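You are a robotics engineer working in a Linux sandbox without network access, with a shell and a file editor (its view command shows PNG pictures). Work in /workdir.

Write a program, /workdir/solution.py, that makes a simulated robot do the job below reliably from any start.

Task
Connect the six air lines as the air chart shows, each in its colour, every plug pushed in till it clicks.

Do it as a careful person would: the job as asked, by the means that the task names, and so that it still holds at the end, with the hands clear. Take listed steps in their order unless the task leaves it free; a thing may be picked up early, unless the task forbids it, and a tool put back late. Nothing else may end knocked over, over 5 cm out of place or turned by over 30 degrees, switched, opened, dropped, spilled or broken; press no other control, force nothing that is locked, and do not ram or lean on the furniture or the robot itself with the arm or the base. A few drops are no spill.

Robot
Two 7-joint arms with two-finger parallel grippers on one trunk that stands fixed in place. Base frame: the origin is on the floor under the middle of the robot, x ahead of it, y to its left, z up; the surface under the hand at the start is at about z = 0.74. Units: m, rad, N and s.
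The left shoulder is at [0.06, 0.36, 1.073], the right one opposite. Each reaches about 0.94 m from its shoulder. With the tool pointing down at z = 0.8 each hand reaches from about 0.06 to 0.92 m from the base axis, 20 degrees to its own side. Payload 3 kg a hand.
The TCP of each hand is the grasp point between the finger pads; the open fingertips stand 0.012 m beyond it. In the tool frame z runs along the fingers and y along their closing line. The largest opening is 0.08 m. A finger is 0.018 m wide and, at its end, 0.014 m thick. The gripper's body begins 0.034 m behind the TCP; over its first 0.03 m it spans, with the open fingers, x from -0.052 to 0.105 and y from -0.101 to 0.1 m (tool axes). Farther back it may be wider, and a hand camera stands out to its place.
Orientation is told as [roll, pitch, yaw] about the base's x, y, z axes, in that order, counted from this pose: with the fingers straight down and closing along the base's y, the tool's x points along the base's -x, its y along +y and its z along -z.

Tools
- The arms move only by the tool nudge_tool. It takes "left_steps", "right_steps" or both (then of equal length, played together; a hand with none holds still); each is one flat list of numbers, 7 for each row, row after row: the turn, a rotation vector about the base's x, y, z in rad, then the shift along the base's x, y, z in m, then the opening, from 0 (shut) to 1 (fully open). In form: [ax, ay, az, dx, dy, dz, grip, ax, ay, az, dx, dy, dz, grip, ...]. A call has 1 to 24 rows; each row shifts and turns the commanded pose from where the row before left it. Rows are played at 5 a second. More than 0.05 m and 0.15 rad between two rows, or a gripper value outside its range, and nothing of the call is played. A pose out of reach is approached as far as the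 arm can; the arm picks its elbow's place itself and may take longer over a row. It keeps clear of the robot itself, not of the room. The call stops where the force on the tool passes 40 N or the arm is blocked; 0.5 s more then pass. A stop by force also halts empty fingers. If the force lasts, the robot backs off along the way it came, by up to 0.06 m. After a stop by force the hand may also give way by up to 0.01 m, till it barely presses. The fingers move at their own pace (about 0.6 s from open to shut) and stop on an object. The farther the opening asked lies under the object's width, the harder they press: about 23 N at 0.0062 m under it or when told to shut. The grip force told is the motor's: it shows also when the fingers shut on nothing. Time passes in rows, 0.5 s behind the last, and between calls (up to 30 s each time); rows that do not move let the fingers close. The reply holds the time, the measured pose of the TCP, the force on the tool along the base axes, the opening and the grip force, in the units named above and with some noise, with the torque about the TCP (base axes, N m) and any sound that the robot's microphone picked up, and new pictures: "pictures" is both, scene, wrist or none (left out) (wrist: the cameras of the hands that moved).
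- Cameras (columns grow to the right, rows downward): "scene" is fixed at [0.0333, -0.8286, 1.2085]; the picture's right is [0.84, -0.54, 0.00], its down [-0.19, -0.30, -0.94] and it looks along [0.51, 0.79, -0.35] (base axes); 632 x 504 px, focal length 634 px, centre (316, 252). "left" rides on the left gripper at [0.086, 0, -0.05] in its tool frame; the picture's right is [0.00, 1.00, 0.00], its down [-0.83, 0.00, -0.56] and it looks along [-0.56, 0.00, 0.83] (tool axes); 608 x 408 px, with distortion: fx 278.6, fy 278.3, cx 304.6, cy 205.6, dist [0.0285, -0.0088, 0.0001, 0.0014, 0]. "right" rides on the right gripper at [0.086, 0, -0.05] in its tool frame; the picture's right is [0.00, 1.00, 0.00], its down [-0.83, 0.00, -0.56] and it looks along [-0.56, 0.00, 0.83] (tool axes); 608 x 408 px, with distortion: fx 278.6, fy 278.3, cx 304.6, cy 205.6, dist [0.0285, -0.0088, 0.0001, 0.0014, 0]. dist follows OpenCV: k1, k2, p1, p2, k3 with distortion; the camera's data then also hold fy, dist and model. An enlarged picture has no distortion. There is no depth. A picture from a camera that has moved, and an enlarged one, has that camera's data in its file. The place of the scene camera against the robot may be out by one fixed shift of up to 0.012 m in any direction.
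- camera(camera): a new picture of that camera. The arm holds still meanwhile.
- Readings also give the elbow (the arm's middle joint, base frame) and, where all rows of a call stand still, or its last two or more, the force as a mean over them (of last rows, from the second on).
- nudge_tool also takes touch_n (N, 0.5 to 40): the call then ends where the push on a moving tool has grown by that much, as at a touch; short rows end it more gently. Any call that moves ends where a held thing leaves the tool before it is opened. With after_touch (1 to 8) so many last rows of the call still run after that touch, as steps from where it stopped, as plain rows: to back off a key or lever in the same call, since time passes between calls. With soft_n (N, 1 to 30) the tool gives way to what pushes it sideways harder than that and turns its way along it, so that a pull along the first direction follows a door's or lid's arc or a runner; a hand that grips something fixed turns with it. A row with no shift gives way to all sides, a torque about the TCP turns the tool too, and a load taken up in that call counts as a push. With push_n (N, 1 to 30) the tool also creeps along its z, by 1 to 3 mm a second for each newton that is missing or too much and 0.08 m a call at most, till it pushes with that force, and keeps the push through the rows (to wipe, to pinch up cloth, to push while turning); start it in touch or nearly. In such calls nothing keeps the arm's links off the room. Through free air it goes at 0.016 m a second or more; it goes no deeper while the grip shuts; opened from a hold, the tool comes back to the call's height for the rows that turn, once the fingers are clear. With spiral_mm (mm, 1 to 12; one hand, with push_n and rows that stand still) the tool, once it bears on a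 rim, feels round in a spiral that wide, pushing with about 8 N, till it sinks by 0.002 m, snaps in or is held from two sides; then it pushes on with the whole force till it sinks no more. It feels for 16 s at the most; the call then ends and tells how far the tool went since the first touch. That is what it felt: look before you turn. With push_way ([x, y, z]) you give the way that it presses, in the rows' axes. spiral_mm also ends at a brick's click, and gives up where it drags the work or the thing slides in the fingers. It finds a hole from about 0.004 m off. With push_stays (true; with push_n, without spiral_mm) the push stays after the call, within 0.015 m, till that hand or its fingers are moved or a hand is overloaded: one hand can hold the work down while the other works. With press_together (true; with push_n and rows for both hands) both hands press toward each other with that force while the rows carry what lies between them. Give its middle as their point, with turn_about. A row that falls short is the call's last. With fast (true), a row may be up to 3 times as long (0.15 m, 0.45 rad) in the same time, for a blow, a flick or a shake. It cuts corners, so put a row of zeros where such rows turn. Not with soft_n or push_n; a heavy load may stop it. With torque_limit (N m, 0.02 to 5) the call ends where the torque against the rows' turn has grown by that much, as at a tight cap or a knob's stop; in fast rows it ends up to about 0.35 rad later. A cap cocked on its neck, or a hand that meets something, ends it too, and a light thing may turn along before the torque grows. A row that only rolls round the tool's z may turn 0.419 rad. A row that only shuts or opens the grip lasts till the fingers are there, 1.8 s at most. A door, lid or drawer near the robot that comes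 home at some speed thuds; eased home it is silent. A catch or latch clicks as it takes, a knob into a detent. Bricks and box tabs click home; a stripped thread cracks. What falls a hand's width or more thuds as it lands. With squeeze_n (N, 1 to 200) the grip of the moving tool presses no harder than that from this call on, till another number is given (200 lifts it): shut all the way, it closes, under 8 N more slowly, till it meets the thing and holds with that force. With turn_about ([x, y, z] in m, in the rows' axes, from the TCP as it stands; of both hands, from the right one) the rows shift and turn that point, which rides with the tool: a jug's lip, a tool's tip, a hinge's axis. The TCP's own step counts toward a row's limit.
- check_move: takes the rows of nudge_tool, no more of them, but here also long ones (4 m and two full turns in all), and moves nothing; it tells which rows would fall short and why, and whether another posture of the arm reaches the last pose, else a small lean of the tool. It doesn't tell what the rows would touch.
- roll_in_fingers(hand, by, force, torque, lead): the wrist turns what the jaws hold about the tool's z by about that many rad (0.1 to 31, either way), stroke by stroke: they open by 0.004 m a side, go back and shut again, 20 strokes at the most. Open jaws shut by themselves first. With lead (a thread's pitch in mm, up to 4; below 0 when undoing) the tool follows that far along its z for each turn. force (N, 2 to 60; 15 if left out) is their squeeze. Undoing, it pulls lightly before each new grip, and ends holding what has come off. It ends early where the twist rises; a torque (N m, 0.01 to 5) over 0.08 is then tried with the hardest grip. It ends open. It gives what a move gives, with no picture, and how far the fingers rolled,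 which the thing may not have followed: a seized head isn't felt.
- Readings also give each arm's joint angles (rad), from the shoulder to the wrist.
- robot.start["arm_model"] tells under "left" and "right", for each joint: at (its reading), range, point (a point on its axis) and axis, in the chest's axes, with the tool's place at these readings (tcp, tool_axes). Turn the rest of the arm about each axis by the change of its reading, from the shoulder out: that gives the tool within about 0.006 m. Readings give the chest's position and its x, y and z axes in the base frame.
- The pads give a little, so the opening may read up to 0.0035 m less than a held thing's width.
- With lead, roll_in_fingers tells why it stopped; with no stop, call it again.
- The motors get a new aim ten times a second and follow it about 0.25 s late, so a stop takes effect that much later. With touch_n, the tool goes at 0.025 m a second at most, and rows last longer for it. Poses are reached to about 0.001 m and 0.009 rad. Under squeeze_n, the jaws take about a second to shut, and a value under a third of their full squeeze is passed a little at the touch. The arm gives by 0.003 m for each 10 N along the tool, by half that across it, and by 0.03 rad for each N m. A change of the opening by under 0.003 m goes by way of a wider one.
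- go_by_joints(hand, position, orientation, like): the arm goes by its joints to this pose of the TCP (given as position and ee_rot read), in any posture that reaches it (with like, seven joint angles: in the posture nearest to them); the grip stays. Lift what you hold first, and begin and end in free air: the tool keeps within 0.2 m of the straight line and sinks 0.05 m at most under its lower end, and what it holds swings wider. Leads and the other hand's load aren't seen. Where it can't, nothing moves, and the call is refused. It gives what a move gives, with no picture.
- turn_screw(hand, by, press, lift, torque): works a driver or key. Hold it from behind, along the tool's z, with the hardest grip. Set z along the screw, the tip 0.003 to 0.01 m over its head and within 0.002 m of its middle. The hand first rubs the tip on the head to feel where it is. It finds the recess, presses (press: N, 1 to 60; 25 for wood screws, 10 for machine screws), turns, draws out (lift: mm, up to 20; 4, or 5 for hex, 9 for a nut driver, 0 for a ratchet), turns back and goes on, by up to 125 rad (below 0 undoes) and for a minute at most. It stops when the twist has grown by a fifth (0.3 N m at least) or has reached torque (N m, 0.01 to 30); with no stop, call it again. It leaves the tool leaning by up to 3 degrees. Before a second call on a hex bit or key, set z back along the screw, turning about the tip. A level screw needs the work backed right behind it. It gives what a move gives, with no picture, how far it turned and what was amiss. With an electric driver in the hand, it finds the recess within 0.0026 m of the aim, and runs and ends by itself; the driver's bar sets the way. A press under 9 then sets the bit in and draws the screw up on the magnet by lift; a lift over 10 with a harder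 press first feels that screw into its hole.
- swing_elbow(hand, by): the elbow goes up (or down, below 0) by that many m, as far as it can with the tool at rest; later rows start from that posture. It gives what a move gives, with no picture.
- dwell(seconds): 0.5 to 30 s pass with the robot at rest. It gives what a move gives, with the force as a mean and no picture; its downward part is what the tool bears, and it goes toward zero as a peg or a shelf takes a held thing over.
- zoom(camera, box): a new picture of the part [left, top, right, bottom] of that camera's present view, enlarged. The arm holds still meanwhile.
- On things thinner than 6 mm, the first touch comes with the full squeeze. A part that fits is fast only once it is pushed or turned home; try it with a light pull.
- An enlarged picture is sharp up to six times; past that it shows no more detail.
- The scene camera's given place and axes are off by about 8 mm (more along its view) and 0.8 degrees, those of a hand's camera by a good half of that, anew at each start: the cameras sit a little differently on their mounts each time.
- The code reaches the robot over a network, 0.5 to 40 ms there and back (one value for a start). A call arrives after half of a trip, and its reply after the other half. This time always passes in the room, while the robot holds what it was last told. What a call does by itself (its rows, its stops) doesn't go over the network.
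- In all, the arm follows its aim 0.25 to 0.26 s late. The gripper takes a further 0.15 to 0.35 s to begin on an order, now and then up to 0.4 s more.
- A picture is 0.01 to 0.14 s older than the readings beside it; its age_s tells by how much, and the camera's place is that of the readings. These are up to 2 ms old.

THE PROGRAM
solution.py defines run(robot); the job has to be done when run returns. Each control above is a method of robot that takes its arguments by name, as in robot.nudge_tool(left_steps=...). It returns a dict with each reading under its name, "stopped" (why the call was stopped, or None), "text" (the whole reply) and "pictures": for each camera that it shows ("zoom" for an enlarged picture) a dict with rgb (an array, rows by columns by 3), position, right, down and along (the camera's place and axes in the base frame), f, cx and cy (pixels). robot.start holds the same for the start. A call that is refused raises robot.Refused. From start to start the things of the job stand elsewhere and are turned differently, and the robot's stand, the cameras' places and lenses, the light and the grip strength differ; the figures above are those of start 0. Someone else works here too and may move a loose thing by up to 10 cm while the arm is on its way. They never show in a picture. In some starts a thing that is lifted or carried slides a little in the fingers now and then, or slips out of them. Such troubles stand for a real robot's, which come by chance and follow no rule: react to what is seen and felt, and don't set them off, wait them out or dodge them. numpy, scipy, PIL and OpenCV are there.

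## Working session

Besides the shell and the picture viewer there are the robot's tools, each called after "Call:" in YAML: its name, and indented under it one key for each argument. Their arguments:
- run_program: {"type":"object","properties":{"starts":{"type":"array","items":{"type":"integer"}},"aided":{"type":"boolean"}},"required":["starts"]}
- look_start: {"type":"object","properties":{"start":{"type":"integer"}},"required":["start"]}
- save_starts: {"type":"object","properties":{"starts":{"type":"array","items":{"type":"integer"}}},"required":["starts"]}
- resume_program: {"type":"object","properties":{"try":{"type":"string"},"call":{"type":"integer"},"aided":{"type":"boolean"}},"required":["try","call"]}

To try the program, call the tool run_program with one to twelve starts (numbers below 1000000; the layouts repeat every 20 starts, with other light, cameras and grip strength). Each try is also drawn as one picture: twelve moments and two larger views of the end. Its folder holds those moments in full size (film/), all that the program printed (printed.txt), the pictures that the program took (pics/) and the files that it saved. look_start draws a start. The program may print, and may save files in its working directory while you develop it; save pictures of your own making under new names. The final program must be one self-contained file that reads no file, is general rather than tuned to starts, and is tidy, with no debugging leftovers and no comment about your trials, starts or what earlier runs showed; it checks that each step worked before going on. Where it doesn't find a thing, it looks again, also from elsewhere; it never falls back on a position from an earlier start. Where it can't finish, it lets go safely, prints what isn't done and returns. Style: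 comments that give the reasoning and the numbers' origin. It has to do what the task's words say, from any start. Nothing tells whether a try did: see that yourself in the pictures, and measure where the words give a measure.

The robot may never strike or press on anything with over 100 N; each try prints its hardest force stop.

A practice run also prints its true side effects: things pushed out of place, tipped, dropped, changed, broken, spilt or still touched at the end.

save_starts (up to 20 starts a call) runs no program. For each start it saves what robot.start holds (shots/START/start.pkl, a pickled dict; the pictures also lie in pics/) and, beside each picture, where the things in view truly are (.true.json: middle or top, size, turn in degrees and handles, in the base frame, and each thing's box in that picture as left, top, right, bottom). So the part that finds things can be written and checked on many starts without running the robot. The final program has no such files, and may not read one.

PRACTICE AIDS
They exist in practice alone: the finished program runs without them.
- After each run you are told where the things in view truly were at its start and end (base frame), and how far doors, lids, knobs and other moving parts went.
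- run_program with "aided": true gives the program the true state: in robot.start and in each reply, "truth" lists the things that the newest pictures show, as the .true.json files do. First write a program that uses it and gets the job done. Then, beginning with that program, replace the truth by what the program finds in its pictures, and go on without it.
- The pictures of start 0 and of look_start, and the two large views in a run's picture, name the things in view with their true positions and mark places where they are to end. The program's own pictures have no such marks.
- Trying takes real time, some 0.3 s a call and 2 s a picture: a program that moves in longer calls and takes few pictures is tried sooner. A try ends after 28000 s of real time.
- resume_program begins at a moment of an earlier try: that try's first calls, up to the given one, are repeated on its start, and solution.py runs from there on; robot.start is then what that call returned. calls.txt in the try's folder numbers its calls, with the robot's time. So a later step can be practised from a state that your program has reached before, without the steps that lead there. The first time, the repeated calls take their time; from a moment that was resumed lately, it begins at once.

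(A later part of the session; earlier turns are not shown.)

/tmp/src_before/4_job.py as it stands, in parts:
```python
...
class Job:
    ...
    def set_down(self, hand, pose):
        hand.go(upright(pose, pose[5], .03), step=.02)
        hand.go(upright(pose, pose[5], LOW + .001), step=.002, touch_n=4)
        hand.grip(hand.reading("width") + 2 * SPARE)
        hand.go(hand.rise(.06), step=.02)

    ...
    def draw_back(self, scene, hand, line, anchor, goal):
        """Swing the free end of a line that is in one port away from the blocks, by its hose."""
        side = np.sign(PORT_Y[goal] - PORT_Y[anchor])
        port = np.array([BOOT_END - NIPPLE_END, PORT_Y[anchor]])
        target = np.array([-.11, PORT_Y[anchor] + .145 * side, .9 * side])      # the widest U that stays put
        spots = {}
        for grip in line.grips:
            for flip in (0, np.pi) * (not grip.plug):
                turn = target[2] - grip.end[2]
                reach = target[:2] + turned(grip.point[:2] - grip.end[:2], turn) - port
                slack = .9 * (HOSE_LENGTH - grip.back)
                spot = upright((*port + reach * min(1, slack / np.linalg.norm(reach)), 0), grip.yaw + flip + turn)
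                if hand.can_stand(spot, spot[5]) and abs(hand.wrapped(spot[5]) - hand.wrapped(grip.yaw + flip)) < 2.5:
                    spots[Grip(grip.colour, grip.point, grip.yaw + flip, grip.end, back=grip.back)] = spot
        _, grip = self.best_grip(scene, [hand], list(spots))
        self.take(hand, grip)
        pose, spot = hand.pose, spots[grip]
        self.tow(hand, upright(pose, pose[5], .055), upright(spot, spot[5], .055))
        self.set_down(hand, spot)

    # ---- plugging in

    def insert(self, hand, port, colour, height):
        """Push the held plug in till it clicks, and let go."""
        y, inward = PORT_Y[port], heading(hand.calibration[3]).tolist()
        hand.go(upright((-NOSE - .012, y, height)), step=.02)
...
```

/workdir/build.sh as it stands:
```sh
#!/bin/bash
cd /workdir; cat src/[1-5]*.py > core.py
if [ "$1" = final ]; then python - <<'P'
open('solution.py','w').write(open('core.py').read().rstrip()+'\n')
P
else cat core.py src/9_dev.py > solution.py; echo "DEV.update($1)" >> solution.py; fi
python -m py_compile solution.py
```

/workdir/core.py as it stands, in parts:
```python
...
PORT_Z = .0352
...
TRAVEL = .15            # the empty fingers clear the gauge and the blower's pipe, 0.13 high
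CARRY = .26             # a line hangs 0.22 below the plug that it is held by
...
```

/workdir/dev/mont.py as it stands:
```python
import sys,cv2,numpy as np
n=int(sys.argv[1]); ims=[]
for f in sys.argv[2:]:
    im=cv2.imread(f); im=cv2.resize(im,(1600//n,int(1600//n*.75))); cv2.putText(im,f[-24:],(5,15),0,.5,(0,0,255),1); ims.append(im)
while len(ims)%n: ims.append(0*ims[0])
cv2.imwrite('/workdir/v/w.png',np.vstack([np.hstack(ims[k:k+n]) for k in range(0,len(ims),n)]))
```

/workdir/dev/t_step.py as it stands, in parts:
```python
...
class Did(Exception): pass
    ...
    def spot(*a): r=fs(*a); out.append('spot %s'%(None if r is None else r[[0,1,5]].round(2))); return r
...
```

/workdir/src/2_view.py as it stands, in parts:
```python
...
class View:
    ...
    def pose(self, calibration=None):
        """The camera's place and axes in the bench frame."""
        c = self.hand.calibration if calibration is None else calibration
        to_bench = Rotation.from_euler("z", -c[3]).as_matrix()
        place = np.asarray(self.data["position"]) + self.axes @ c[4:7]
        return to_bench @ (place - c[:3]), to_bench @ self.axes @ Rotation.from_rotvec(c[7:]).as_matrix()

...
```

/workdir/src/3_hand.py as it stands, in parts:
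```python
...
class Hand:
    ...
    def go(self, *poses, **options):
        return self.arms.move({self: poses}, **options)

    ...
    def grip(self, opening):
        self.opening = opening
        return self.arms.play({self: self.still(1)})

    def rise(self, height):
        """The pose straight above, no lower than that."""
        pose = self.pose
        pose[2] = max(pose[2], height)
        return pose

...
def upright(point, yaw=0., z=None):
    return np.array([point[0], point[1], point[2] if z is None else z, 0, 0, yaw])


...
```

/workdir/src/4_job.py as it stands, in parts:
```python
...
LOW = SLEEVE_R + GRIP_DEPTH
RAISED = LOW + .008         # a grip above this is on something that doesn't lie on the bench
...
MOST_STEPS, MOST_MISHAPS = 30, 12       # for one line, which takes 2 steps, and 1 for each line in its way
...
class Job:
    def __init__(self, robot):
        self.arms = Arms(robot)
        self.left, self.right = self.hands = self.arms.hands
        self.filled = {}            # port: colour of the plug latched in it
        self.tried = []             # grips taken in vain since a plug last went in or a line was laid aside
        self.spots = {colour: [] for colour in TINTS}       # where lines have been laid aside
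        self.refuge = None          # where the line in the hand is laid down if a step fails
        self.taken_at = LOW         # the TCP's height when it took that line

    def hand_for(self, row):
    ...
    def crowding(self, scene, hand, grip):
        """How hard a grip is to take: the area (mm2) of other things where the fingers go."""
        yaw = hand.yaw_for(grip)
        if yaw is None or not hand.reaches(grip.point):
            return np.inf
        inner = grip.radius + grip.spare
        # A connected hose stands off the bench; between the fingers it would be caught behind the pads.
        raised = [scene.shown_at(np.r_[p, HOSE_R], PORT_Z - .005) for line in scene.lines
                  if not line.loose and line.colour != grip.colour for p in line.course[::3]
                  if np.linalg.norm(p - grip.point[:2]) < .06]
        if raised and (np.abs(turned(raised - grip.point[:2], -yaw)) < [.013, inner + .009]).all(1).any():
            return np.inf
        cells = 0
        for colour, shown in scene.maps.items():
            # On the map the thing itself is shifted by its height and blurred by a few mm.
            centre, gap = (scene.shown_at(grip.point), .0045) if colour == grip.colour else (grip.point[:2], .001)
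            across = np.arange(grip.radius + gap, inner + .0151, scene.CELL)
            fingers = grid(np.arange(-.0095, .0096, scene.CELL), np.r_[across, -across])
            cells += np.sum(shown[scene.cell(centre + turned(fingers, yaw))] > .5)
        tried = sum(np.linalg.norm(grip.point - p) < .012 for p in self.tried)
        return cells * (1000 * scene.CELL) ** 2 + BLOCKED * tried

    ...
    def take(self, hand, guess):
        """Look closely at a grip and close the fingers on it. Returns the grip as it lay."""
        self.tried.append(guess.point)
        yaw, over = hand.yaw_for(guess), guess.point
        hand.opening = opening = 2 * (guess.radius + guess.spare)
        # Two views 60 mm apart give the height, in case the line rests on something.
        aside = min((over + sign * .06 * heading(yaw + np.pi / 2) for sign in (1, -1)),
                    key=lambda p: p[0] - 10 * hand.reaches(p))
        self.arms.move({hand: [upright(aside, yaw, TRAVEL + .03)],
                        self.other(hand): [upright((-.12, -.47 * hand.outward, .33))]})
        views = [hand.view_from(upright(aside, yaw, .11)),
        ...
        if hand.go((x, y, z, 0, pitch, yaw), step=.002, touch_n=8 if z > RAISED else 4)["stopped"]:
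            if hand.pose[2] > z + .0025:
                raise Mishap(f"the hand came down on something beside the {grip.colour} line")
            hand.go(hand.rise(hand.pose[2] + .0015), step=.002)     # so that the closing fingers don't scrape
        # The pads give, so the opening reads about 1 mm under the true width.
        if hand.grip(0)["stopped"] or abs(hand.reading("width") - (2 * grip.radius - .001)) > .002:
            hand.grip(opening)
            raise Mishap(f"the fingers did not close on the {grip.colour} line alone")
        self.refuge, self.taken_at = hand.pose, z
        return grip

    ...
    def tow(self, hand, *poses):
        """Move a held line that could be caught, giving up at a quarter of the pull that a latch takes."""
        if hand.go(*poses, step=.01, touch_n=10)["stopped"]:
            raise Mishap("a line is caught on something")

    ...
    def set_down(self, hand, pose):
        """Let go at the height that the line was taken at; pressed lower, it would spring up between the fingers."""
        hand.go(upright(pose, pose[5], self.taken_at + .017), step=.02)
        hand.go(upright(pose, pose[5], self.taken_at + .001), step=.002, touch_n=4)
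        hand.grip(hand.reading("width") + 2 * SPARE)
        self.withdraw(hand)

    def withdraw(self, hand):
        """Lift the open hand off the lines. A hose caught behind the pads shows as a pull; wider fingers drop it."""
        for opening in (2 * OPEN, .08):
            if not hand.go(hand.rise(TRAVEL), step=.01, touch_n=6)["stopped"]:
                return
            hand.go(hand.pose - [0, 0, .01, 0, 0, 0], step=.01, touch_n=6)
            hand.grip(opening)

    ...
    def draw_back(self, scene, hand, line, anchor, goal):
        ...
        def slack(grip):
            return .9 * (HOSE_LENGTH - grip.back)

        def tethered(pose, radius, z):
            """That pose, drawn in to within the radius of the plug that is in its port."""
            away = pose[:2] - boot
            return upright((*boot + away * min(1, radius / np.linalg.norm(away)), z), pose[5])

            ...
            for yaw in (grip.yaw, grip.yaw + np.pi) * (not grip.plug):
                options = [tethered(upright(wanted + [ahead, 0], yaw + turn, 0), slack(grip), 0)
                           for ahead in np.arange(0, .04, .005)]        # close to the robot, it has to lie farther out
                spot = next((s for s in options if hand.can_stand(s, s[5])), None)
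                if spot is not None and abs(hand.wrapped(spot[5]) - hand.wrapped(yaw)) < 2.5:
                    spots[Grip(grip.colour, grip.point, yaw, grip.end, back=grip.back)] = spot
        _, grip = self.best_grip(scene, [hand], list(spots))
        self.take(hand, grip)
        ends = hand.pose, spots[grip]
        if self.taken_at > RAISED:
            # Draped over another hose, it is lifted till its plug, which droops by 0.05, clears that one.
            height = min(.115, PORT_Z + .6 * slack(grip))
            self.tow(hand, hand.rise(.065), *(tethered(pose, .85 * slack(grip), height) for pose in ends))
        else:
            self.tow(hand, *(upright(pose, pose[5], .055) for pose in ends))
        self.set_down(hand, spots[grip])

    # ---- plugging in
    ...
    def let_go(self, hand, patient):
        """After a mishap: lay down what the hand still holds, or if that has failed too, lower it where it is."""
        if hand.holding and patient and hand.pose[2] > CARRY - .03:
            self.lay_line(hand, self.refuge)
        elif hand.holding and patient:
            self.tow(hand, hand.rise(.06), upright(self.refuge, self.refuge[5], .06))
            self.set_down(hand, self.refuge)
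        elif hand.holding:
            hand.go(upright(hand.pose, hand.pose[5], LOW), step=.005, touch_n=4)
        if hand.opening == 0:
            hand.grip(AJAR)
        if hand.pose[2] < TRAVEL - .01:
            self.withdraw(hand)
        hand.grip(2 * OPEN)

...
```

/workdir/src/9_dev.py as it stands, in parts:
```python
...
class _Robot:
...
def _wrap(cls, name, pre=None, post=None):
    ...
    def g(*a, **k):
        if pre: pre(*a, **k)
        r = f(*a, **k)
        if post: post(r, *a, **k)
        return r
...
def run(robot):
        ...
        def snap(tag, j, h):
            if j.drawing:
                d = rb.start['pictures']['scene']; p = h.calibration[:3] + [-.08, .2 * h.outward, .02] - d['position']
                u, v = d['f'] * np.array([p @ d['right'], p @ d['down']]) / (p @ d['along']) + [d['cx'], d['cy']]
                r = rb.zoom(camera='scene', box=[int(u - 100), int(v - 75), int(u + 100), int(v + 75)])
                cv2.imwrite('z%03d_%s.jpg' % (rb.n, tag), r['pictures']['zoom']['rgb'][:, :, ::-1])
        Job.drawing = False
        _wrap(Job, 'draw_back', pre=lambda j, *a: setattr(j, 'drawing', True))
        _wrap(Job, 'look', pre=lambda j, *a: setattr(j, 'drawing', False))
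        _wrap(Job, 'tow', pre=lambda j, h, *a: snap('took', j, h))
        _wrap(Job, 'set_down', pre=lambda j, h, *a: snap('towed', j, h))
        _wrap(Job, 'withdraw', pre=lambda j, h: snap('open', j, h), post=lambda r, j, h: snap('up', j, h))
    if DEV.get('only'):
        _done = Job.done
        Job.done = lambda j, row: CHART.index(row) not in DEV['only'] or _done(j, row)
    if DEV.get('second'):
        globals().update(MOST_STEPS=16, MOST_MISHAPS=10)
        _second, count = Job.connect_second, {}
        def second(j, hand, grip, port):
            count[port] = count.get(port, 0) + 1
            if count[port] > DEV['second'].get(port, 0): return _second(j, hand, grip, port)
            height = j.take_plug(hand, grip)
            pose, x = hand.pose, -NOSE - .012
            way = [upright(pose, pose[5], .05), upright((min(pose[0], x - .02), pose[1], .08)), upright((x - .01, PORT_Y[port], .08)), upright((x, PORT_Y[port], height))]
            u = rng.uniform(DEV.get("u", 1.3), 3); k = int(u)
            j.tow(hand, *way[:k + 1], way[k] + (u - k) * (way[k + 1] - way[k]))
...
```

```bash
cd /workdir; for s in 66 62 79 60; do echo == $s; cut -c1-250 runs/025_start$s/log.txt | grep -v "^       " | awk '/INJECT/{f=1} f' | grep -v "UNWIND\|MISHAP\|draw_back" | sed -E 's/(LOOK call [0-9]+).*dump ([0-9]+).*(g\*[^ ]*).*/\1 d\2 \3/' | cut -c1-120 | head -24; ls runs/025_start$s/*towed.jpg | xargs -n1 basename | tr '\n' ' '; done; python dev/mont.py 4 $(ls runs/025_start79/z*.jpg | sed -n '1,16p')
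```

```text
== 66
   INJECT 3 2.6013 [ -49. -200.   58.   -2.    0.    6.]
LOOK call 101 d14 g*(-29,-222,-6)
  hose green [-0.1536 -0.1875  0.003 ] 2.1872 0.121 [-0.1553 -0.1886  0.035   2.1872] dump 15
  took call 107 right [-154.9 -188.3   42.6   -1.     3.  2188.7] w 0.0052  dump 15
LOOK call 121 d16 g*
LOOK call 129 d17 g*
  hose green [-0.1583 -0.1575  0.003 ] 1.7392 0.121 [-0.1603 -0.1578  0.033   1.4392] dump 18
  took call 135 right [-160.8 -157.6   38.2    2.     3.  1438.7] w 0.0048  dump 18
LOOK call 148 d19 g*
  hose green [-0.1554 -0.174   0.003 ] -0.8889 0.101 [-0.1624 -0.1797  0.034  -1.1889] dump 20
  took call 154 right [ -163.4  -179.9    40.     -2.     -2.  -1186.3] w 0.0047  dump 20
LOOK call 167 d21 g*
  hose green [-0.094  -0.2075  0.003 ] 2.8547 0.051 [-0.096  -0.2142  0.02    2.8547] dump 22
LOOK call 186 d23 g*
LOOK call 194 d24 g*(-46,-225,-13)
  hose green [-0.1554 -0.1875  0.003 ] -0.8214 0.106 [-0.1569 -0.1889  0.031  -0.8214] dump 25
  took call 200 right [-156.8 -189.1   37.1    2.     0.  -821.3] w 0.0046  dump 25
LOOK call 214 d26 g*
LOOK call 223 d27 g*<r
  hose green [-0.1599 -0.171   0.003 ] -0.8546 0.141 [-0.1667 -0.1769  0.032  -1.1546] dump 28
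  took call 229 right [ -167.2  -175.9    38.4     2.      0.  -1157.3] w 0.0045  dump 28
LOOK call 242 d29 g*
  hose green [-0.082  -0.2111  0.003 ] -0.1438 0.066 [-0.0833 -0.22    0.025  -0.1438] dump 30
LOOK call 259 d31 g*(-28,-223,-3)
z111_towed.jpg z138_towed.jpg z157_towed.jpg z204_towed.jpg z232_towed.jpg z269_towed.jpg z305_towed.jpg == 62
   INJECT 3 2.937 [ -49. -201.   48.   -5.    0.   -1.]
LOOK call 129 d17 g*(-33,-223,-8)
  hose green [-0.1524 -0.1889  0.003 ] -0.8479 0.116 [-0.1539 -0.1903  0.032  -0.8479] dump 18
  took call 135 right [-154.3 -191.5   38.6    0.     2.  -844.4] w 0.0056  dump 18
LOOK call 149 d19 g*
LOOK call 158 d20 g*
  hose green [-0.1509 -0.1815  0.003 ] -0.8241 0.146 [-0.1546 -0.1849  0.032  -0.9741] dump 21
  took call 164 right [-154.6 -187.4   38.6   -5.    -5.  -977.4] w 0.0053  dump 21
LOOK call 177 d22 g*<r
  hose green [-0.1563 -0.165   0.003 ] 1.9121 0.146 [-0.1581 -0.1657  0.036   1.7621] dump 23
  took call 183 right [-158.6 -165.2   41.1    2.     3.  1763.6] w 0.0054  dump 23
LOOK call 197 d24 g*
LOOK call 205 d25 g*
LOOK call 213 d26 g*
LOOK call 221 d27 g*
LOOK call 229 d28 g*
LOOK call 237 d29 g*
LOOK call 245 d30 g*
LOOK call 253 d31 g*
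LOOK call 261 d32 g*
joints min [[-1.1, -0.2, -0.7, 1.8, -1.2, -0.2, -0.4], [-1.0, -0.1, -1.7, 1.5, -1.1, -0.1, -1.7]] max [[0.8, 0.7, 1.1, 2
real 1125 cpu 266
z139_towed.jpg z167_towed.jpg z187_towed.jpg == 79
   INJECT 3 2.3195 [ -53. -201.   68.   -2.   -1.   -2.]
LOOK call 104 d13 g*(-34,-222,-7)
  hose green [-0.1539 -0.1874  0.003 ] -0.8135 0.116 [-0.1554 -0.1888  0.033  -0.8135] dump 14
  took call 110 right [-155.7 -188.6   39.5    3.    -6.  -815.8] w 0.0049  dump 14
LOOK call 124 d15 g*
LOOK call 132 d16 g*
  hose green [-0.1554 -0.177   0.003 ] -0.8243 0.146 [-0.1591 -0.1804  0.032  -0.9743] dump 17
  took call 138 right [-159.2 -180.4   39.3    2.    -2.  -975.8] w 0.005  dump 17
LOOK call 151 d18 g*
LOOK call 159 d19 g*
LOOK call 167 d20 g*
LOOK call 175 d21 g*
  hose green [-0.1568 -0.1485  0.003 ] 1.6779 0.126 [-0.1568 -0.1485  0.033   1.3779] dump 22
  took call 181 right [-156.1 -149.2   39.6   -4.     4.  1375.2] w 0.0051  dump 22
LOOK call 194 d23 g*
  hose green [-0.094  -0.2089  0.003 ] -0.3249 0.106 [-0.0985 -0.2222  0.038  -0.1749] dump 24
  took call 200 right [ -98.4 -222.6   44.9   -2.     0.  -174.8] w 0.0049  dump 24
LOOK call 213 d25 g*(-95,-292,-45)
  located ('g', [-94.6, -292.4, 5.7], -44, 1, 0.002) dump 26 []
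  took call 219 right [-101.2 -285.4   12.8    2.    -5.  -770.8] w 0.0118  dump 26
   INJECT 3 2.2828 [ -54. -202.   69.   -3.   -2.   -1.]
LOOK call 233 d27 g*
LOOK call 241 d28 g*(-37,-224,-6)
  hose green [-0.1584 -0.165   0.003 ] 1.4777 0.141 [-0.1584 -0.165   0.038   1.3277] dump 29
z076_towed.jpg z114_towed.jpg z141_towed.jpg z184_towed.jpg z204_towed.jpg z250_towed.jpg z279_towed.jpg == 60
   INJECT 3 2.9352 [ -47. -200.   45.    0.   -2.    8.]
LOOK call 131 d17 g*(-26,-221,-7)
  hose green [-0.1544 -0.1845  0.003 ] 2.0382 0.126 [-0.1562 -0.1854  0.032   2.0382] dump 18
  took call 137 right [-156.3 -184.7   38.3   -2.     2.  2044. ] w 0.0046  dump 18
LOOK call 151 d19 g*
LOOK call 159 d20 g*
  hose green [-0.1598 -0.1725  0.003 ] 2.0349 0.146 [-0.1607 -0.1729  0.035   1.7349] dump 21
  took call 165 right [-161.3 -172.6   41.4   -5.     2.  1738. ] w 0.0051  dump 21
LOOK call 178 d22 g*
LOOK call 186 d23 g*
LOOK call 194 d24 g*(-29,-224,-4)
  hose green [-0.1485 -0.183   0.003 ] 1.9792 0.121 [-0.1494 -0.1834  0.037   1.9792] dump 25
  took call 200 right [-149.  -183.1   42.1    0.    -7.  1986. ] w 0.0047  dump 25
LOOK call 214 d26 g*
LOOK call 222 d27 g*
  hose green [-0.1506 -0.18    0.003 ] 2.1897 0.146 [-0.1538 -0.1823  0.037   2.0397] dump 28
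  took call 228 right [-153.4 -181.8   43.     0.     2.  2038. ] w 0.0051  dump 28
LOOK call 242 d29 g*
LOOK call 250 d30 g*
LOOK call 259 d31 g*
LOOK call 267 d32 g*
LOOK call 275 d33 g*
LOOK call 283 d34 g*
joints min [[-0.2, -0.6, -0.0, 1.8, -0.7, 0.2, -0.3], [-2.2, -0.8, -2.4, 1.9, -1.1, -0.0, -2.3]] max [[0.5, 0.3, 0.6, 2.
z141_towed.jpg z168_towed.jpg z204_towed.jpg z232_towed.jpg 
```

View /workdir/v/w.png

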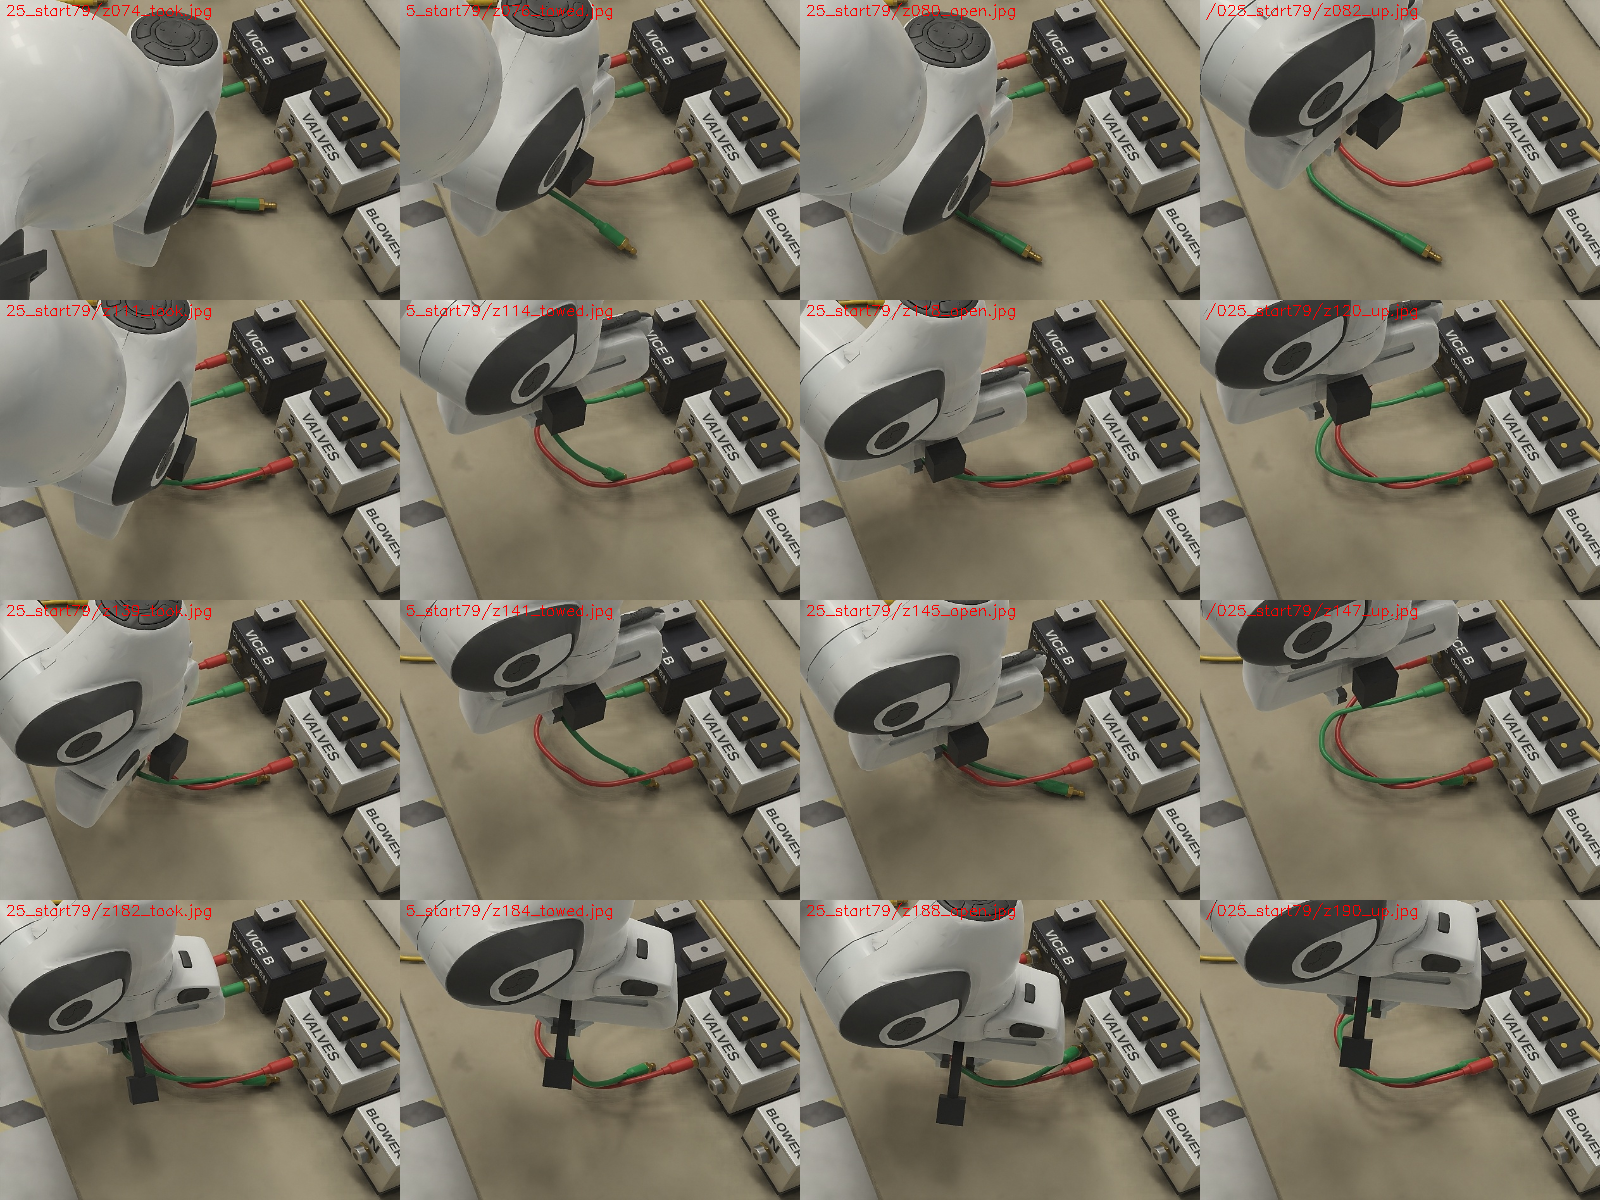

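```bash
cd /workdir; python - <<'P'
def sub(f,a,b):
    s=open(f).read(); assert s.count(a)==1,(f,a,s.count(a)); open(f,'w').write(s.replace(a,b))
sub('src/4_job.py','''        ends = hand.pose, spots[grip]
        if self.taken_at > RAISED:
            # Draped over another hose, it is lifted till its plug, which droops by 0.05, clears that one.
            height = min(.115, PORT_Z + .6 * slack(grip))
            self.tow(hand, hand.rise(.065), *(tethered(pose, .85 * slack(grip), height) for pose in ends))
        else:
            self.tow(hand, *(upright(pose, pose[5], .055) for pose in ends))
        self.set_down(hand, spots[grip])
''','''        pose, spot = hand.pose, spots[grip]
        way = [hand.rise(.055)]
        if pose[2] > RAISED:
            # It is draped over another line. Its plug, which droops by 0.06, is swung out over that one.
            beyond = tethered(spot + [.01, .07 * side, 0, 0, 0, 0], slack(grip), .06)
            way += [tethered(p, .85 * slack(grip), .115) for p in (pose, spot, beyond)] + [beyond]
        self.tow(hand, *way, upright(spot, spot[5], .055))
        self.set_down(hand, spot)
''')
sub('src/4_job.py','''        """Let go at the height that the line was taken at; pressed lower, it would spring up between the fingers."""
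        hand.go(upright(pose, pose[5], self.taken_at + .017), step=.02)
        hand.go(upright(pose, pose[5], self.taken_at + .001), step=.002, touch_n=4)
''','''        hand.go(upright(pose, pose[5], .03), step=.02)
        hand.go(upright(pose, pose[5], LOW + .001), step=.002, touch_n=4)
''')
sub('src/4_job.py','''        self.taken_at = LOW         # the TCP's height when it took that line
''','')
sub('src/4_job.py','self.refuge, self.taken_at = hand.pose, z','self.refuge = hand.pose')
sub('src/9_dev.py',"        _wrap(Job, 'withdraw', pre","""        def tow(j, hand, *poses):
            for k, p in enumerate(poses):
                _tow(j, hand, p)
                if k in (2, 3, 4): snap('w%d' % k, j, hand)
        _tow = Job.tow; Job.tow = lambda j, h, *p: tow(j, h, *p) if j.drawing and len(p) > 2 else _tow(j, h, *p)
        _wrap(Job, 'withdraw', pre""")
sub('src/9_dev.py',"        _wrap(Job, 'tow', pre=lambda j, h, *a: snap('took', j, h))\n","")
P
./build.sh "only=[3,4], second={'3':2}, u=2, snaps=True"
```

```text
(no output)
```

Call:
run_program:
  starts: [66,62,79,60]

```text
start 66: the program ran to its end; ended at 712 s after 288 calls; force stops 0; side effects: none; picture: runs/026_start66/film.png
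truly, at the start (base frame, m): blue air line middle [0.279, 0.044, 0.746]; blue air plug middle [0.371, 0.062, 0.747], turned -105.0 degrees; blue air plug middle [0.365, 0.011, 0.747], turned -84.0 degrees; red air line middle [0.381, 0.288, 0.744]; red air plug middle [0.48, 0.302, 0.747], turned -109.0 degrees; red air plug middle [0.452, 0.217, 0.747], turned -109.0 degrees; green air line middle [0.329, 0.095, 0.744]; green air plug middle [0.421, 0.134, 0.747], turned -94.0 degrees; green air plug middle [0.415, 0.044, 0.747], turned -94.0 degrees; red air line middle [0.319, -0.342, 0.744]; red air plug middle [0.373, -0.258, 0.747], turned -59.0 degrees; red air plug middle [0.419, -0.335, 0.747], turned -59.0 degrees; green air line middle [0.301, -0.49, 0.744]; green air plug middle [0.357, -0.407, 0.747], turned -61.0 degrees; green air plug middle [0.4, -0.486, 0.747], turned -61.0 degrees; yellow air line middle [0.406, -0.069, 0.744]
truly, at the end (base frame, m): blue air line middle [0.279, 0.044, 0.746]; blue air plug middle [0.371, 0.062, 0.747], turned -105.0 degrees; blue air plug middle [0.365, 0.011, 0.747], turned -84.0 degrees; red air line middle [0.381, 0.288, 0.744]; red air plug middle [0.48, 0.302, 0.747], turned -109.0 degrees; red air plug middle [0.452, 0.217, 0.747], turned -109.0 degrees; green air line middle [0.329, 0.095, 0.744]; green air plug middle [0.421, 0.134, 0.747], turned -94.0 degrees; green air plug middle [0.415, 0.044, 0.747], turned -94.0 degrees; red air line middle [0.407, -0.261, 0.768]; red air plug middle [0.492, -0.186, 0.776], turned -89.0 degrees; red air plug middle [0.492, -0.335, 0.776], turned -91.0 degrees; green air line middle [0.407, -0.266, 0.78]; green air plug middle [0.492, -0.229, 0.776], turned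 -92.0 degrees; green air plug middle [0.492, -0.301, 0.776], turned -89.0 degrees; yellow air line middle [0.403, -0.607, 0.744]
Trying again: the right hand fell short.
Trying again: injected.
Trying again: injected.
All six lines are connected.

start 62: the program ran to its end; ended at 831 s after 328 calls; force stops 0; side effects: none; picture: runs/026_start62/film.png
truly, at the start (base frame, m): blue air line middle [0.513, 0.108, 0.744]; blue air plug middle [0.599, 0.16, 0.747], turned -86.0 degrees; blue air plug middle [0.606, 0.07, 0.747], turned -86.0 degrees; red air line middle [0.545, 0.487, 0.744]; red air plug middle [0.641, 0.513, 0.747], turned -102.0 degrees; red air plug middle [0.623, 0.425, 0.747], turned -101.0 degrees; green air line middle [0.43, 0.385, 0.744]; green air plug middle [0.53, 0.398, 0.747], turned -110.0 degrees; green air plug middle [0.499, 0.313, 0.747], turned -110.0 degrees; red air line middle [0.403, -0.057, 0.743]; red air plug middle [0.499, -0.028, 0.748], turned -100.0 degrees; red air plug middle [0.483, -0.118, 0.747], turned -101.0 degrees; green air line middle [0.509, -0.224, 0.744]; green air plug middle [0.59, -0.165, 0.747], turned -81.0 degrees; green air plug middle [0.604, -0.254, 0.747], turned -81.0 degrees; yellow air line middle [0.513, -0.04, 0.744]
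truly, at the end (base frame, m): blue air line middle [0.513, 0.108, 0.744]; blue air plug middle [0.599, 0.16, 0.747], turned -86.0 degrees; blue air plug middle [0.606, 0.07, 0.747], turned -86.0 degrees; red air line middle [0.545, 0.487, 0.744]; red air plug middle [0.641, 0.513, 0.747], turned -102.0 degrees; red air plug middle [0.623, 0.425, 0.747], turned -101.0 degrees; green air line middle [0.43, 0.385, 0.744]; green air plug middle [0.53, 0.398, 0.747], turned -110.0 degrees; green air plug middle [0.499, 0.313, 0.747], turned -110.0 degrees; red air line middle [0.557, -0.11, 0.768]; red air plug middle [0.642, -0.035, 0.776], turned -89.0 degrees; red air plug middle [0.642, -0.185, 0.775], turned -90.0 degrees; green air line middle [0.565, -0.107, 0.799]; green air plug middle [0.641, -0.078, 0.776], turned -92.0 degrees; green air plug middle [0.642, -0.151, 0.776], turned -90.0 degrees; yellow air line middle [0.684, -0.489, 0.744]
Trying again: injected.
Trying again: injected.
Trying again: the hand came down on something beside the green line.
Trying again: the hand came down on something beside the green line.
All six lines are connected.

start 79: the program ran to its end; ended at 526 s after 201 calls; force stops 0; side effects: none; picture: runs/026_start79/film.png
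truly, at the start (base frame, m): blue air line middle [0.504, 0.185, 0.744]; blue air plug middle [0.607, 0.199, 0.747], turned -108.0 degrees; blue air plug middle [0.565, 0.104, 0.747], turned -115.0 degrees; red air line middle [0.664, 0.492, 0.744]; red air plug middle [0.758, 0.528, 0.747], turned -96.0 degrees; red air plug middle [0.749, 0.438, 0.747], turned -96.0 degrees; green air line middle [0.521, 0.201, 0.753]; green air plug middle [0.571, 0.283, 0.747], turned -57.0 degrees; green air plug middle [0.608, 0.234, 0.748], turned -42.0 degrees; red air line middle [0.542, -0.137, 0.744]; red air plug middle [0.622, -0.077, 0.747], turned -80.0 degrees; red air plug middle [0.638, -0.166, 0.747], turned -80.0 degrees; green air line middle [0.461, -0.342, 0.744]; green air plug middle [0.554, -0.304, 0.747], turned -95.0 degrees; green air plug middle [0.547, -0.393, 0.747], turned -95.0 degrees; yellow air line middle [0.495, 0.066, 0.744]
truly, at the end (base frame, m): blue air line middle [0.504, 0.185, 0.744]; blue air plug middle [0.607, 0.199, 0.747], turned -108.0 degrees; blue air plug middle [0.565, 0.104, 0.747], turned -115.0 degrees; red air line middle [0.664, 0.492, 0.744]; red air plug middle [0.758, 0.528, 0.747], turned -96.0 degrees; red air plug middle [0.749, 0.438, 0.747], turned -96.0 degrees; green air line middle [0.521, 0.201, 0.753]; green air plug middle [0.571, 0.283, 0.747], turned -57.0 degrees; green air plug middle [0.608, 0.234, 0.748], turned -42.0 degrees; red air line middle [0.607, -0.16, 0.769]; red air plug middle [0.692, -0.085, 0.776], turned -89.0 degrees; red air plug middle [0.691, -0.235, 0.775], turned -91.0 degrees; green air line middle [0.606, -0.161, 0.777]; green air plug middle [0.692, -0.129, 0.776],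 turned -91.0 degrees; green air plug middle [0.692, -0.201, 0.776], turned -90.0 degrees; yellow air line middle [0.495, 0.066, 0.744]
Trying again: injected.
Trying again: injected.
All six lines are connected.

start 60: the program ran to its end; ended at 1017 s after 417 calls; force stops 0; side effects: none; picture: runs/026_start60/film.png
truly, at the start (base frame, m): blue air line middle [0.315, 0.012, 0.744]; blue air plug middle [0.413, 0.034, 0.747], turned -104.0 degrees; blue air plug middle [0.391, -0.054, 0.747], turned -104.0 degrees; red air line middle [0.518, 0.391, 0.744]; red air plug middle [0.617, 0.407, 0.747], turned -108.0 degrees; red air plug middle [0.59, 0.321, 0.747], turned -107.0 degrees; green air line middle [0.415, 0.139, 0.744]; green air plug middle [0.499, 0.194, 0.747], turned -84.0 degrees; green air plug middle [0.508, 0.104, 0.747], turned -84.0 degrees; red air line middle [0.342, -0.308, 0.746]; red air plug middle [0.434, -0.272, 0.747], turned -94.0 degrees; red air plug middle [0.427, -0.353, 0.747], turned -90.0 degrees; green air line middle [0.408, -0.326, 0.744]; green air plug middle [0.509, -0.327, 0.747], turned -118.0 degrees; green air plug middle [0.466, -0.407, 0.747], turned -117.0 degrees; yellow air line middle [0.345, -0.184, 0.744]
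truly, at the end (base frame, m): blue air line middle [0.315, 0.012, 0.744]; blue air plug middle [0.413, 0.034, 0.747], turned -104.0 degrees; blue air plug middle [0.391, -0.054, 0.747], turned -104.0 degrees; red air line middle [0.518, 0.391, 0.744]; red air plug middle [0.617, 0.407, 0.747], turned -108.0 degrees; red air plug middle [0.59, 0.321, 0.747], turned -107.0 degrees; green air line middle [0.415, 0.139, 0.744]; green air plug middle [0.499, 0.194, 0.747], turned -84.0 degrees; green air plug middle [0.508, 0.104, 0.747], turned -84.0 degrees; red air line middle [0.457, -0.26, 0.769]; red air plug middle [0.542, -0.185, 0.776], turned -89.0 degrees; red air plug middle [0.542, -0.335, 0.776], turned -91.0 degrees; green air line middle [0.426, -0.274, 0.764]; green air plug middle [0.542, -0.229, 0.776], turned -91.0 degrees; green air plug middle [0.457, -0.38, 0.747], turned -127.0 degrees; yellow air line middle [0.648, -0.634, 0.744]
Trying again: injected.
Trying again: injected.
Not done: the green line from 3 to VICE B OPEN.
```

```bash
cd /workdir; for s in 66 62 79 60; do echo == $s; cut -c1-330 runs/026_start$s/log.txt | grep -v "^       " | awk '/in 3 /{f=1} f' | grep -v "UNWIND\|draw_back\|hose\|located\|joints" | sed -E 's/(LOOK call [0-9]+).*dump ([0-9]+).*(g\*[^ ]*).*/\1 d\2 \3/' | cut -c1-100 | head -40; done; grep -B6 -A1 "fell short" runs/026_start66/log.txt | cut -c1-700
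```

```text
== 66
LOOK call 118 d17 g*(-45,-243,-18)<r
  took call 124 right [-147.5 -200.2   12.     2.    -5.  -674.5] w 0.005  dump 18
LOOK call 134 d19 g*(-72,-266,-38)
  took call 140 right [ -77.6 -261.9   13.5    0.     0.  -657.5] w 0.0119  dump 20
   INJECT 3 2.6013 [ -51. -201.   59.    0.    2.    2.]
MISHAP call 144 injected 
LOOK call 155 d21 g*
  took call 161 right [ -94.3 -216.    34.5    2.     2.  2706.5] w 0.0048  dump 22
   call 173 ['stopped in row 9 (right hand): touch; '] {'touch_n': 4} F [0.2, -0.6, 0.3] w 0.0048 [-
LOOK call 179 d23 g*(-87,-286,-49)
  took call 185 right [ -93.3 -279.3   11.2    5.    -4.  -855.5] w 0.0119  dump 24
   INJECT 3 2.2988 [ -53. -201.   70.   -3.    2.    5.]
MISHAP call 189 injected 
LOOK call 198 d25 g*(-24,-220,-4)
  took call 204 right [-154.7 -188.7   41.    -2.     0.  2037.5] w 0.0052  dump 26
LOOK call 222 d27 g*(-63,-215,-8)
  took call 228 right [-166.4 -153.4   48.3   -5.     0.  1022.5] w 0.0053  dump 28
   call 240 ['stopped in row 9 (right hand): touch; '] {'touch_n': 4} F [-1.2, -0.7, 1.7] w 0.0053 [
LOOK call 246 d29 g*(-61,-212,3)
  took call 252 right [-139.7 -224.8   41.     0.    -2.  -226.5] w 0.0048  dump 30
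LOOK call 271 d31 g*(-116,-282,-42)
  took call 277 right [-123.8 -279.3   12.8    0.     7.  -725.5] w 0.0121  dump 32
  insert call 279 right [ -55.7 -199.3   79.6   -4.    -7.    -2.5] w 0.0121  dump 32
   call 284 ['heard: snap', 'stopped in row 18 (right hand): touch; '] {'touch_n': 17} F [-0.9, -1.1
LOOK call 288 t 712.1 dump 33 shown 12 in 4 r(-23,403,-19)(-52,317,-18) | r*<g | r*<g | g(-83,234,-4
real 1077 cpu 143
== 62
LOOK call 112 d15 g*(-94,-271,-47)
  took call 118 right [ -99.6 -264.8   13.5    0.     0.  -827.9] w 0.0126  dump 16
   INJECT 3 2.937 [ -46. -199.   45.   -2.   -2.    8.]
MISHAP call 122 injected 
LOOK call 130 d17 g*(-11,-210,3)
  took call 136 right [-147.7 -192.3   40.4    0.    -2.  1832.1] w 0.0054  dump 18
   call 148 ['stopped in row 8 (right hand): touch; '] {'touch_n': 4} F [-1.0, -0.6, 3.7] w 0.0054 [
LOOK call 154 d19 g*(-61,-202,7)
  took call 160 right [ -70.6 -204.2   17.7    0.   249.   134.1] w 0.0122  dump 20
   INJECT 3 2.3198 [ -54. -201.   68.    0.    2.   -2.]
MISHAP call 163 injected 
LOOK call 173 d21 g*(-40,-208,18)
  took call 179 right [-133.6 -220.6   48.8    0.     2.  2399.1] w 0.0054  dump 22
LOOK call 200 d23 g*(-84,-230,28)<r
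  took call 206 right [-159.1 -220.5   21.3    2.     2.  1553.1] w 0.0056  dump 24
   call 219 ['stopped in row 8 (right hand): touch; '] {'touch_n': 4} F [-0.6, 0.3, 3.0] w 0.0056 [-
   call 224 ['heard: thud'] {} F [0.4, 0.3, -1.2] w 0.0045 [-120.6  470.8  327.5    5.    -2.    -1.
LOOK call 226 d25 g*(-100,-237,7)
   call 231 ['stopped in row 7 (right hand): touch; '] {'touch_n': 4} F [0.8, 0.1, 0.6] w 0.0128 [-1
MISHAP call 231 the hand came down on something beside the green line 
LOOK call 240 d27 g*(-98,-236,11)
  took call 246 right [-156.6 -243.1   13.2   -4.    -2.  -350.9] w 0.0054  dump 28
LOOK call 257 d29 g*(-82,-235,11)<r
  took call 263 right [-161.9 -207.1   51.2   -2.     0.  1792.1] w 0.0055  dump 30
   call 276 ['stopped in row 9 (right hand): touch; '] {'touch_n': 4} F [0.2, -0.7, 2.6] w 0.0054 [-
LOOK call 282 d31 g*(-96,-274,-15)
   call 287 ['stopped in row 9 (right hand): touch; '] {'touch_n': 4} F [0.6, 0.4, 2.6] w 0.0128 [-1
MISHAP call 287 the hand came down on something beside the green line 
LOOK call 296 d33 g*(-97,-276,-17)
  took call 302 right [-150.1 -260.1   13.9    0.     3.  -792.9] w 0.0052  dump 34
LOOK call 312 d35 g*(-73,-278,-12)
  took call 318 right [ -81.8 -277.9   12.5   -4.    -3.  -206.9] w 0.0123  dump 36
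  insert call 319 right [ -55.5 -199.7   80.3    5.     2.    -2.9] w 0.0123  dump 36
   call 324 ['heard: snap', 'stopped in row 18 (right hand): touch; '] {'touch_n': 17} F [0.6, -0.3,
LOOK call 328 t 830.5 dump 37 shown 12 in 4 r(-11,462,-12)(-30,374,-12) | g(-123,347,-20)(-154,263,-
real 1281 cpu 168
== 79
LOOK call 66 d9 g*(-96,-273,-48)
  took call 72 right [-102.7 -266.8   14.3   -4.     5.  -844.2] w 0.0118  dump 10
   INJECT 3 2.3195 [ -52. -201.   69.    0.   -6.   -2.]
MISHAP call 76 injected 
LOOK call 86 d11 g*(-11,-208,4)
  took call 92 right [-147.3 -193.3   39.4    2.     2.  1981.8] w 0.005  dump 12
   call 105 ['stopped in row 9 (right hand): touch; '] {'touch_n': 4} F [-1.2, -0.9, 1.3] w 0.0049 [
LOOK call 113 d13 g*(-56,-202,10)
  took call 119 right [ -64.4 -204.9   17.4    2.   250.   195.8] w 0.0121  dump 14
   INJECT 3 2.2828 [ -54. -201.   69.    0.   -2.   -1.]
MISHAP call 122 injected 
LOOK call 131 d15 g*(-39,-209,14)
  took call 137 right [-146.6 -208.5   51.    -2.    -7.  2213.8] w 0.0049  dump 16
   call 150 ['stopped in row 9 (right hand): touch; '] {'touch_n': 4} F [-0.9, 0.0, 1.2] w 0.0049 [-
LOOK call 157 d17 g*(-59,-208,19)
  took call 163 right [-122.  -232.2   26.1   -2.     2.   309.8] w 0.005  dump 18
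LOOK call 183 d19 g*(-107,-280,-31)
  took call 189 right [-115.9 -274.3   12.9   -4.    -2.  -544.2] w 0.0121  dump 20
  insert call 191 right [ -56.1 -201.2   79.     0.     0.     2.8] w 0.0121  dump 20
   call 196 ['heard: snap', 'stopped in row 17 (right hand): touch; '] {'touch_n': 17} F [0.4, -0.3,
LOOK call 201 t 525.7 dump 21 shown 12 in 4 r(56,528,-6)(46,438,-6) | r*<g | r* | g(-131,283,32)(-94
real 838 cpu 137
== 60
LOOK call 111 d15 g*(-90,-274,-47)
  took call 117 right [ -96.8 -267.6   12.4    2.     3.  -820.2] w 0.0118  dump 16
   INJECT 3 2.9352 [ -47. -201.   43.   -3.    0.    2.]
MISHAP call 121 injected 
LOOK call 130 d17 g*(-36,-219,-10)
  took call 136 right [-153.2 -188.2   39.3   -5.    -4.  -602.2] w 0.005  dump 18
LOOK call 154 d19 g*(-53,-218,-7)
  took call 160 right [-144.  -203.6   33.1   -2.     0.  -532.2] w 0.0047  dump 20
LOOK call 178 d21 g*(-76,-264,-31)
  took call 184 right [ -83.9 -261.3   13.7    0.    -2.  -533.2] w 0.012  dump 22
   INJECT 3 2.7022 [ -49. -202.   53.    0.   -2.   -0.]
MISHAP call 188 injected 
LOOK call 197 d23 g*(-38,-213,-4)
  took call 203 right [-162.8 -172.7   41.8    0.     2.  1922.8] w 0.0045  dump 24
   call 215 ['stopped in row 9 (right hand): touch; '] {'touch_n': 4} F [-0.5, 0.8, 2.2] w 0.0039 [-
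LOOK call 222 d25 g*(-58,-210,4)
  took call 228 right [-135.8 -219.    30.7   -2.    -2.    69.8] w 0.0051  dump 26
LOOK call 248 d27 g*(-88,-268,-29)
  took call 254 right [-125.6 -246.9   13.7   -1.     2.  -526.2] w 0.0049  dump 28
LOOK call 265 d29 g*(-97,-276,-37)
  took call 271 right [-140.9 -244.8   12.3   -3.     5.  -646.2] w 0.0048  dump 30
LOOK call 282 d31 g*(-96,-273,-36)
  took call 288 right [-152.2 -233.3   12.7   -2.     2.  -672.2] w 0.0051  dump 32
LOOK call 299 d33 g*(-90,-267,-30)
  took call 305 right [-161.6 -224.5   13.5   -2.    -2.  -735.2] w 0.005  dump 34
LOOK call 316 d35 g*(-84,-269,-29)
  took call 322 right [ -168.6  -212.7    12.6    -4.      5.  -1168.2] w 0.0052  dump 36
LOOK call 333 d37 g*(-80,-274,-30)
  took call 339 right [-166.9 -201.1   16.3    2.    -5.  1723.8] w 0.0049  dump 38
LOOK call 350 d39 g*(-82,-274,-31)
  took call 356 right [-166.1 -186.1   26.8   -2.     0.  1327.8] w 0.0049  dump 40
   call 368 ['stopped in row 8 (right hand): touch; '] {'touch_n': 4} F [-0.6, -0.9, 2.0] w 0.0049 [
LOOK call 375 d41 g*(-70,-264,-23)
  took call 381 right [-110.8 -246.5   13.4    0.     0.  -433.2] w 0.0047  dump 42
LOOK call 392 d43 g*(-99,-280,-41)
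  took call 398 right [-162.  -160.    29.9    2.     5.  1158.8] w 0.0047  dump 44
   call 410 ['stopped in row 9 (right hand): touch; '] {'touch_n': 4} F [-0.8, 0.4, 1.6] w 0.0047 [-
LOOK call 417 d45 g*(-96,-279,-37)
real 1574 cpu 206
  located ('r', [-100.0, -228.7, 5.4], -48, 0, 0.001) dump 10 []
  took call 61 right [-106.5 -221.1   12.8   -7.     5.  -842.5] w 0.0121  dump 10
  insert call 63 right [ -56.9 -234.3   80.3    3.    -3.    -2.5] w 0.012  dump 10
   call 68 ['heard: snap', 'stopped in row 17 (right hand): touch; '] {'touch_n': 17} F [-0.8, -0.2, -0.4] w 0.012 [ -20.5 -235.2   42.     4.     2.    -2.5]
LOOK call 72 t 206.9 dump 11 shown 12 in 2 r(-22,403,-19)(-51,317,-18) | g(-145,-307,29)(-102,-386,29) | g(-82,234,-5)(-88,144,-4)<b | b(-131,162,-14)(-137,112,5) | y(-6,-495,-18)(-20,-551,-1)
  located ('g', [-145.9, -307.5, 5.9], 29, 0, 0.003) dump 12 []
MISHAP call 76 the right hand fell short 
       time_s: 220.4 | left_position: [0.3847, 0.3717, 1.0741] | left_ee_rot: [-0.002, 0.0, -0.005] | left_contact_force: [0.2, 0.4, 0.1] | left_ft_torque: [0.04, 0.0, 0.0] | left_width: 0.004 | left_gripper_force: 0.1 | left_joint angles: [0.068, -0.724, -0.096, 2.717, -0.068, 1.148, 0.019] | left_elbow: [-0.0862, 0.3776, 1.3636] | right_position: [0.3476, -0.4115, 0.8068] | right_ee_rot: [0.005, 0.0, 0.506] | right_contact_force: [0.1, 0.1, -0.8] | right_ft_torque: [-0.03, 0.02, 0.0] | right_width: 0.0242 | right_gripper_force: 0.1 | right_joint angles: [-1.47, 0.038, 1.194, 3.026, -0.305, 0.11, -0.48] | right_elbow: [0.141, -0.3957, 1.3879] | right hand out of reach, approached as far as 
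```

```bash
cd /workdir; python - <<'P'
def sub(f,a,b):
    s=open(f).read(); assert s.count(a)==1,(f,a,s.count(a)); open(f,'w').write(s.replace(a,b))
sub('src/4_job.py','self.tried.append(guess.point)','self.tried.append(guess)')
sub('src/4_job.py','np.linalg.norm(grip.point - p) < .012 for p in self.tried','np.linalg.norm(grip.point - g.point) < .012 for g in self.tried')
sub('src/4_job.py','''        self.tow(hand, *way, upright(spot, spot[5], .055))
        self.set_down(hand, spot)
''','''        self.tow(hand, *way, upright(spot, spot[5], .055))
        self.set_down(hand, spot)
        self.tried = [g for g in self.tried if not g.plug]
''')
sub('src/4_job.py','hand.go(hand.rise(TRAVEL), step=.01, touch_n=6)','hand.go(hand.rise(CARRY), step=.01, touch_n=6)')
sub('src/4_job.py','if hand.pose[2] < TRAVEL - .01:','if hand.pose[2] < CARRY - .01:')
sub('src/9_dev.py',"        globals().update(MOST_STEPS=16, MOST_MISHAPS=10)\n","")
P
grep -n TRAVEL src/*.py; ./build.sh "second={'P':1,'VICE A CLAMP':1,'VICE A OPEN':1,'4':1,'3':1,'BLOWER IN':1}, u=1.6"
```

```text
src/1_head.py:49:TRAVEL = .15            # the empty fingers clear the gauge and the blower's pipe, 0.13 high
src/4_job.py:132:        self.arms.move({hand: [upright(aside, yaw, TRAVEL + .03)],
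```

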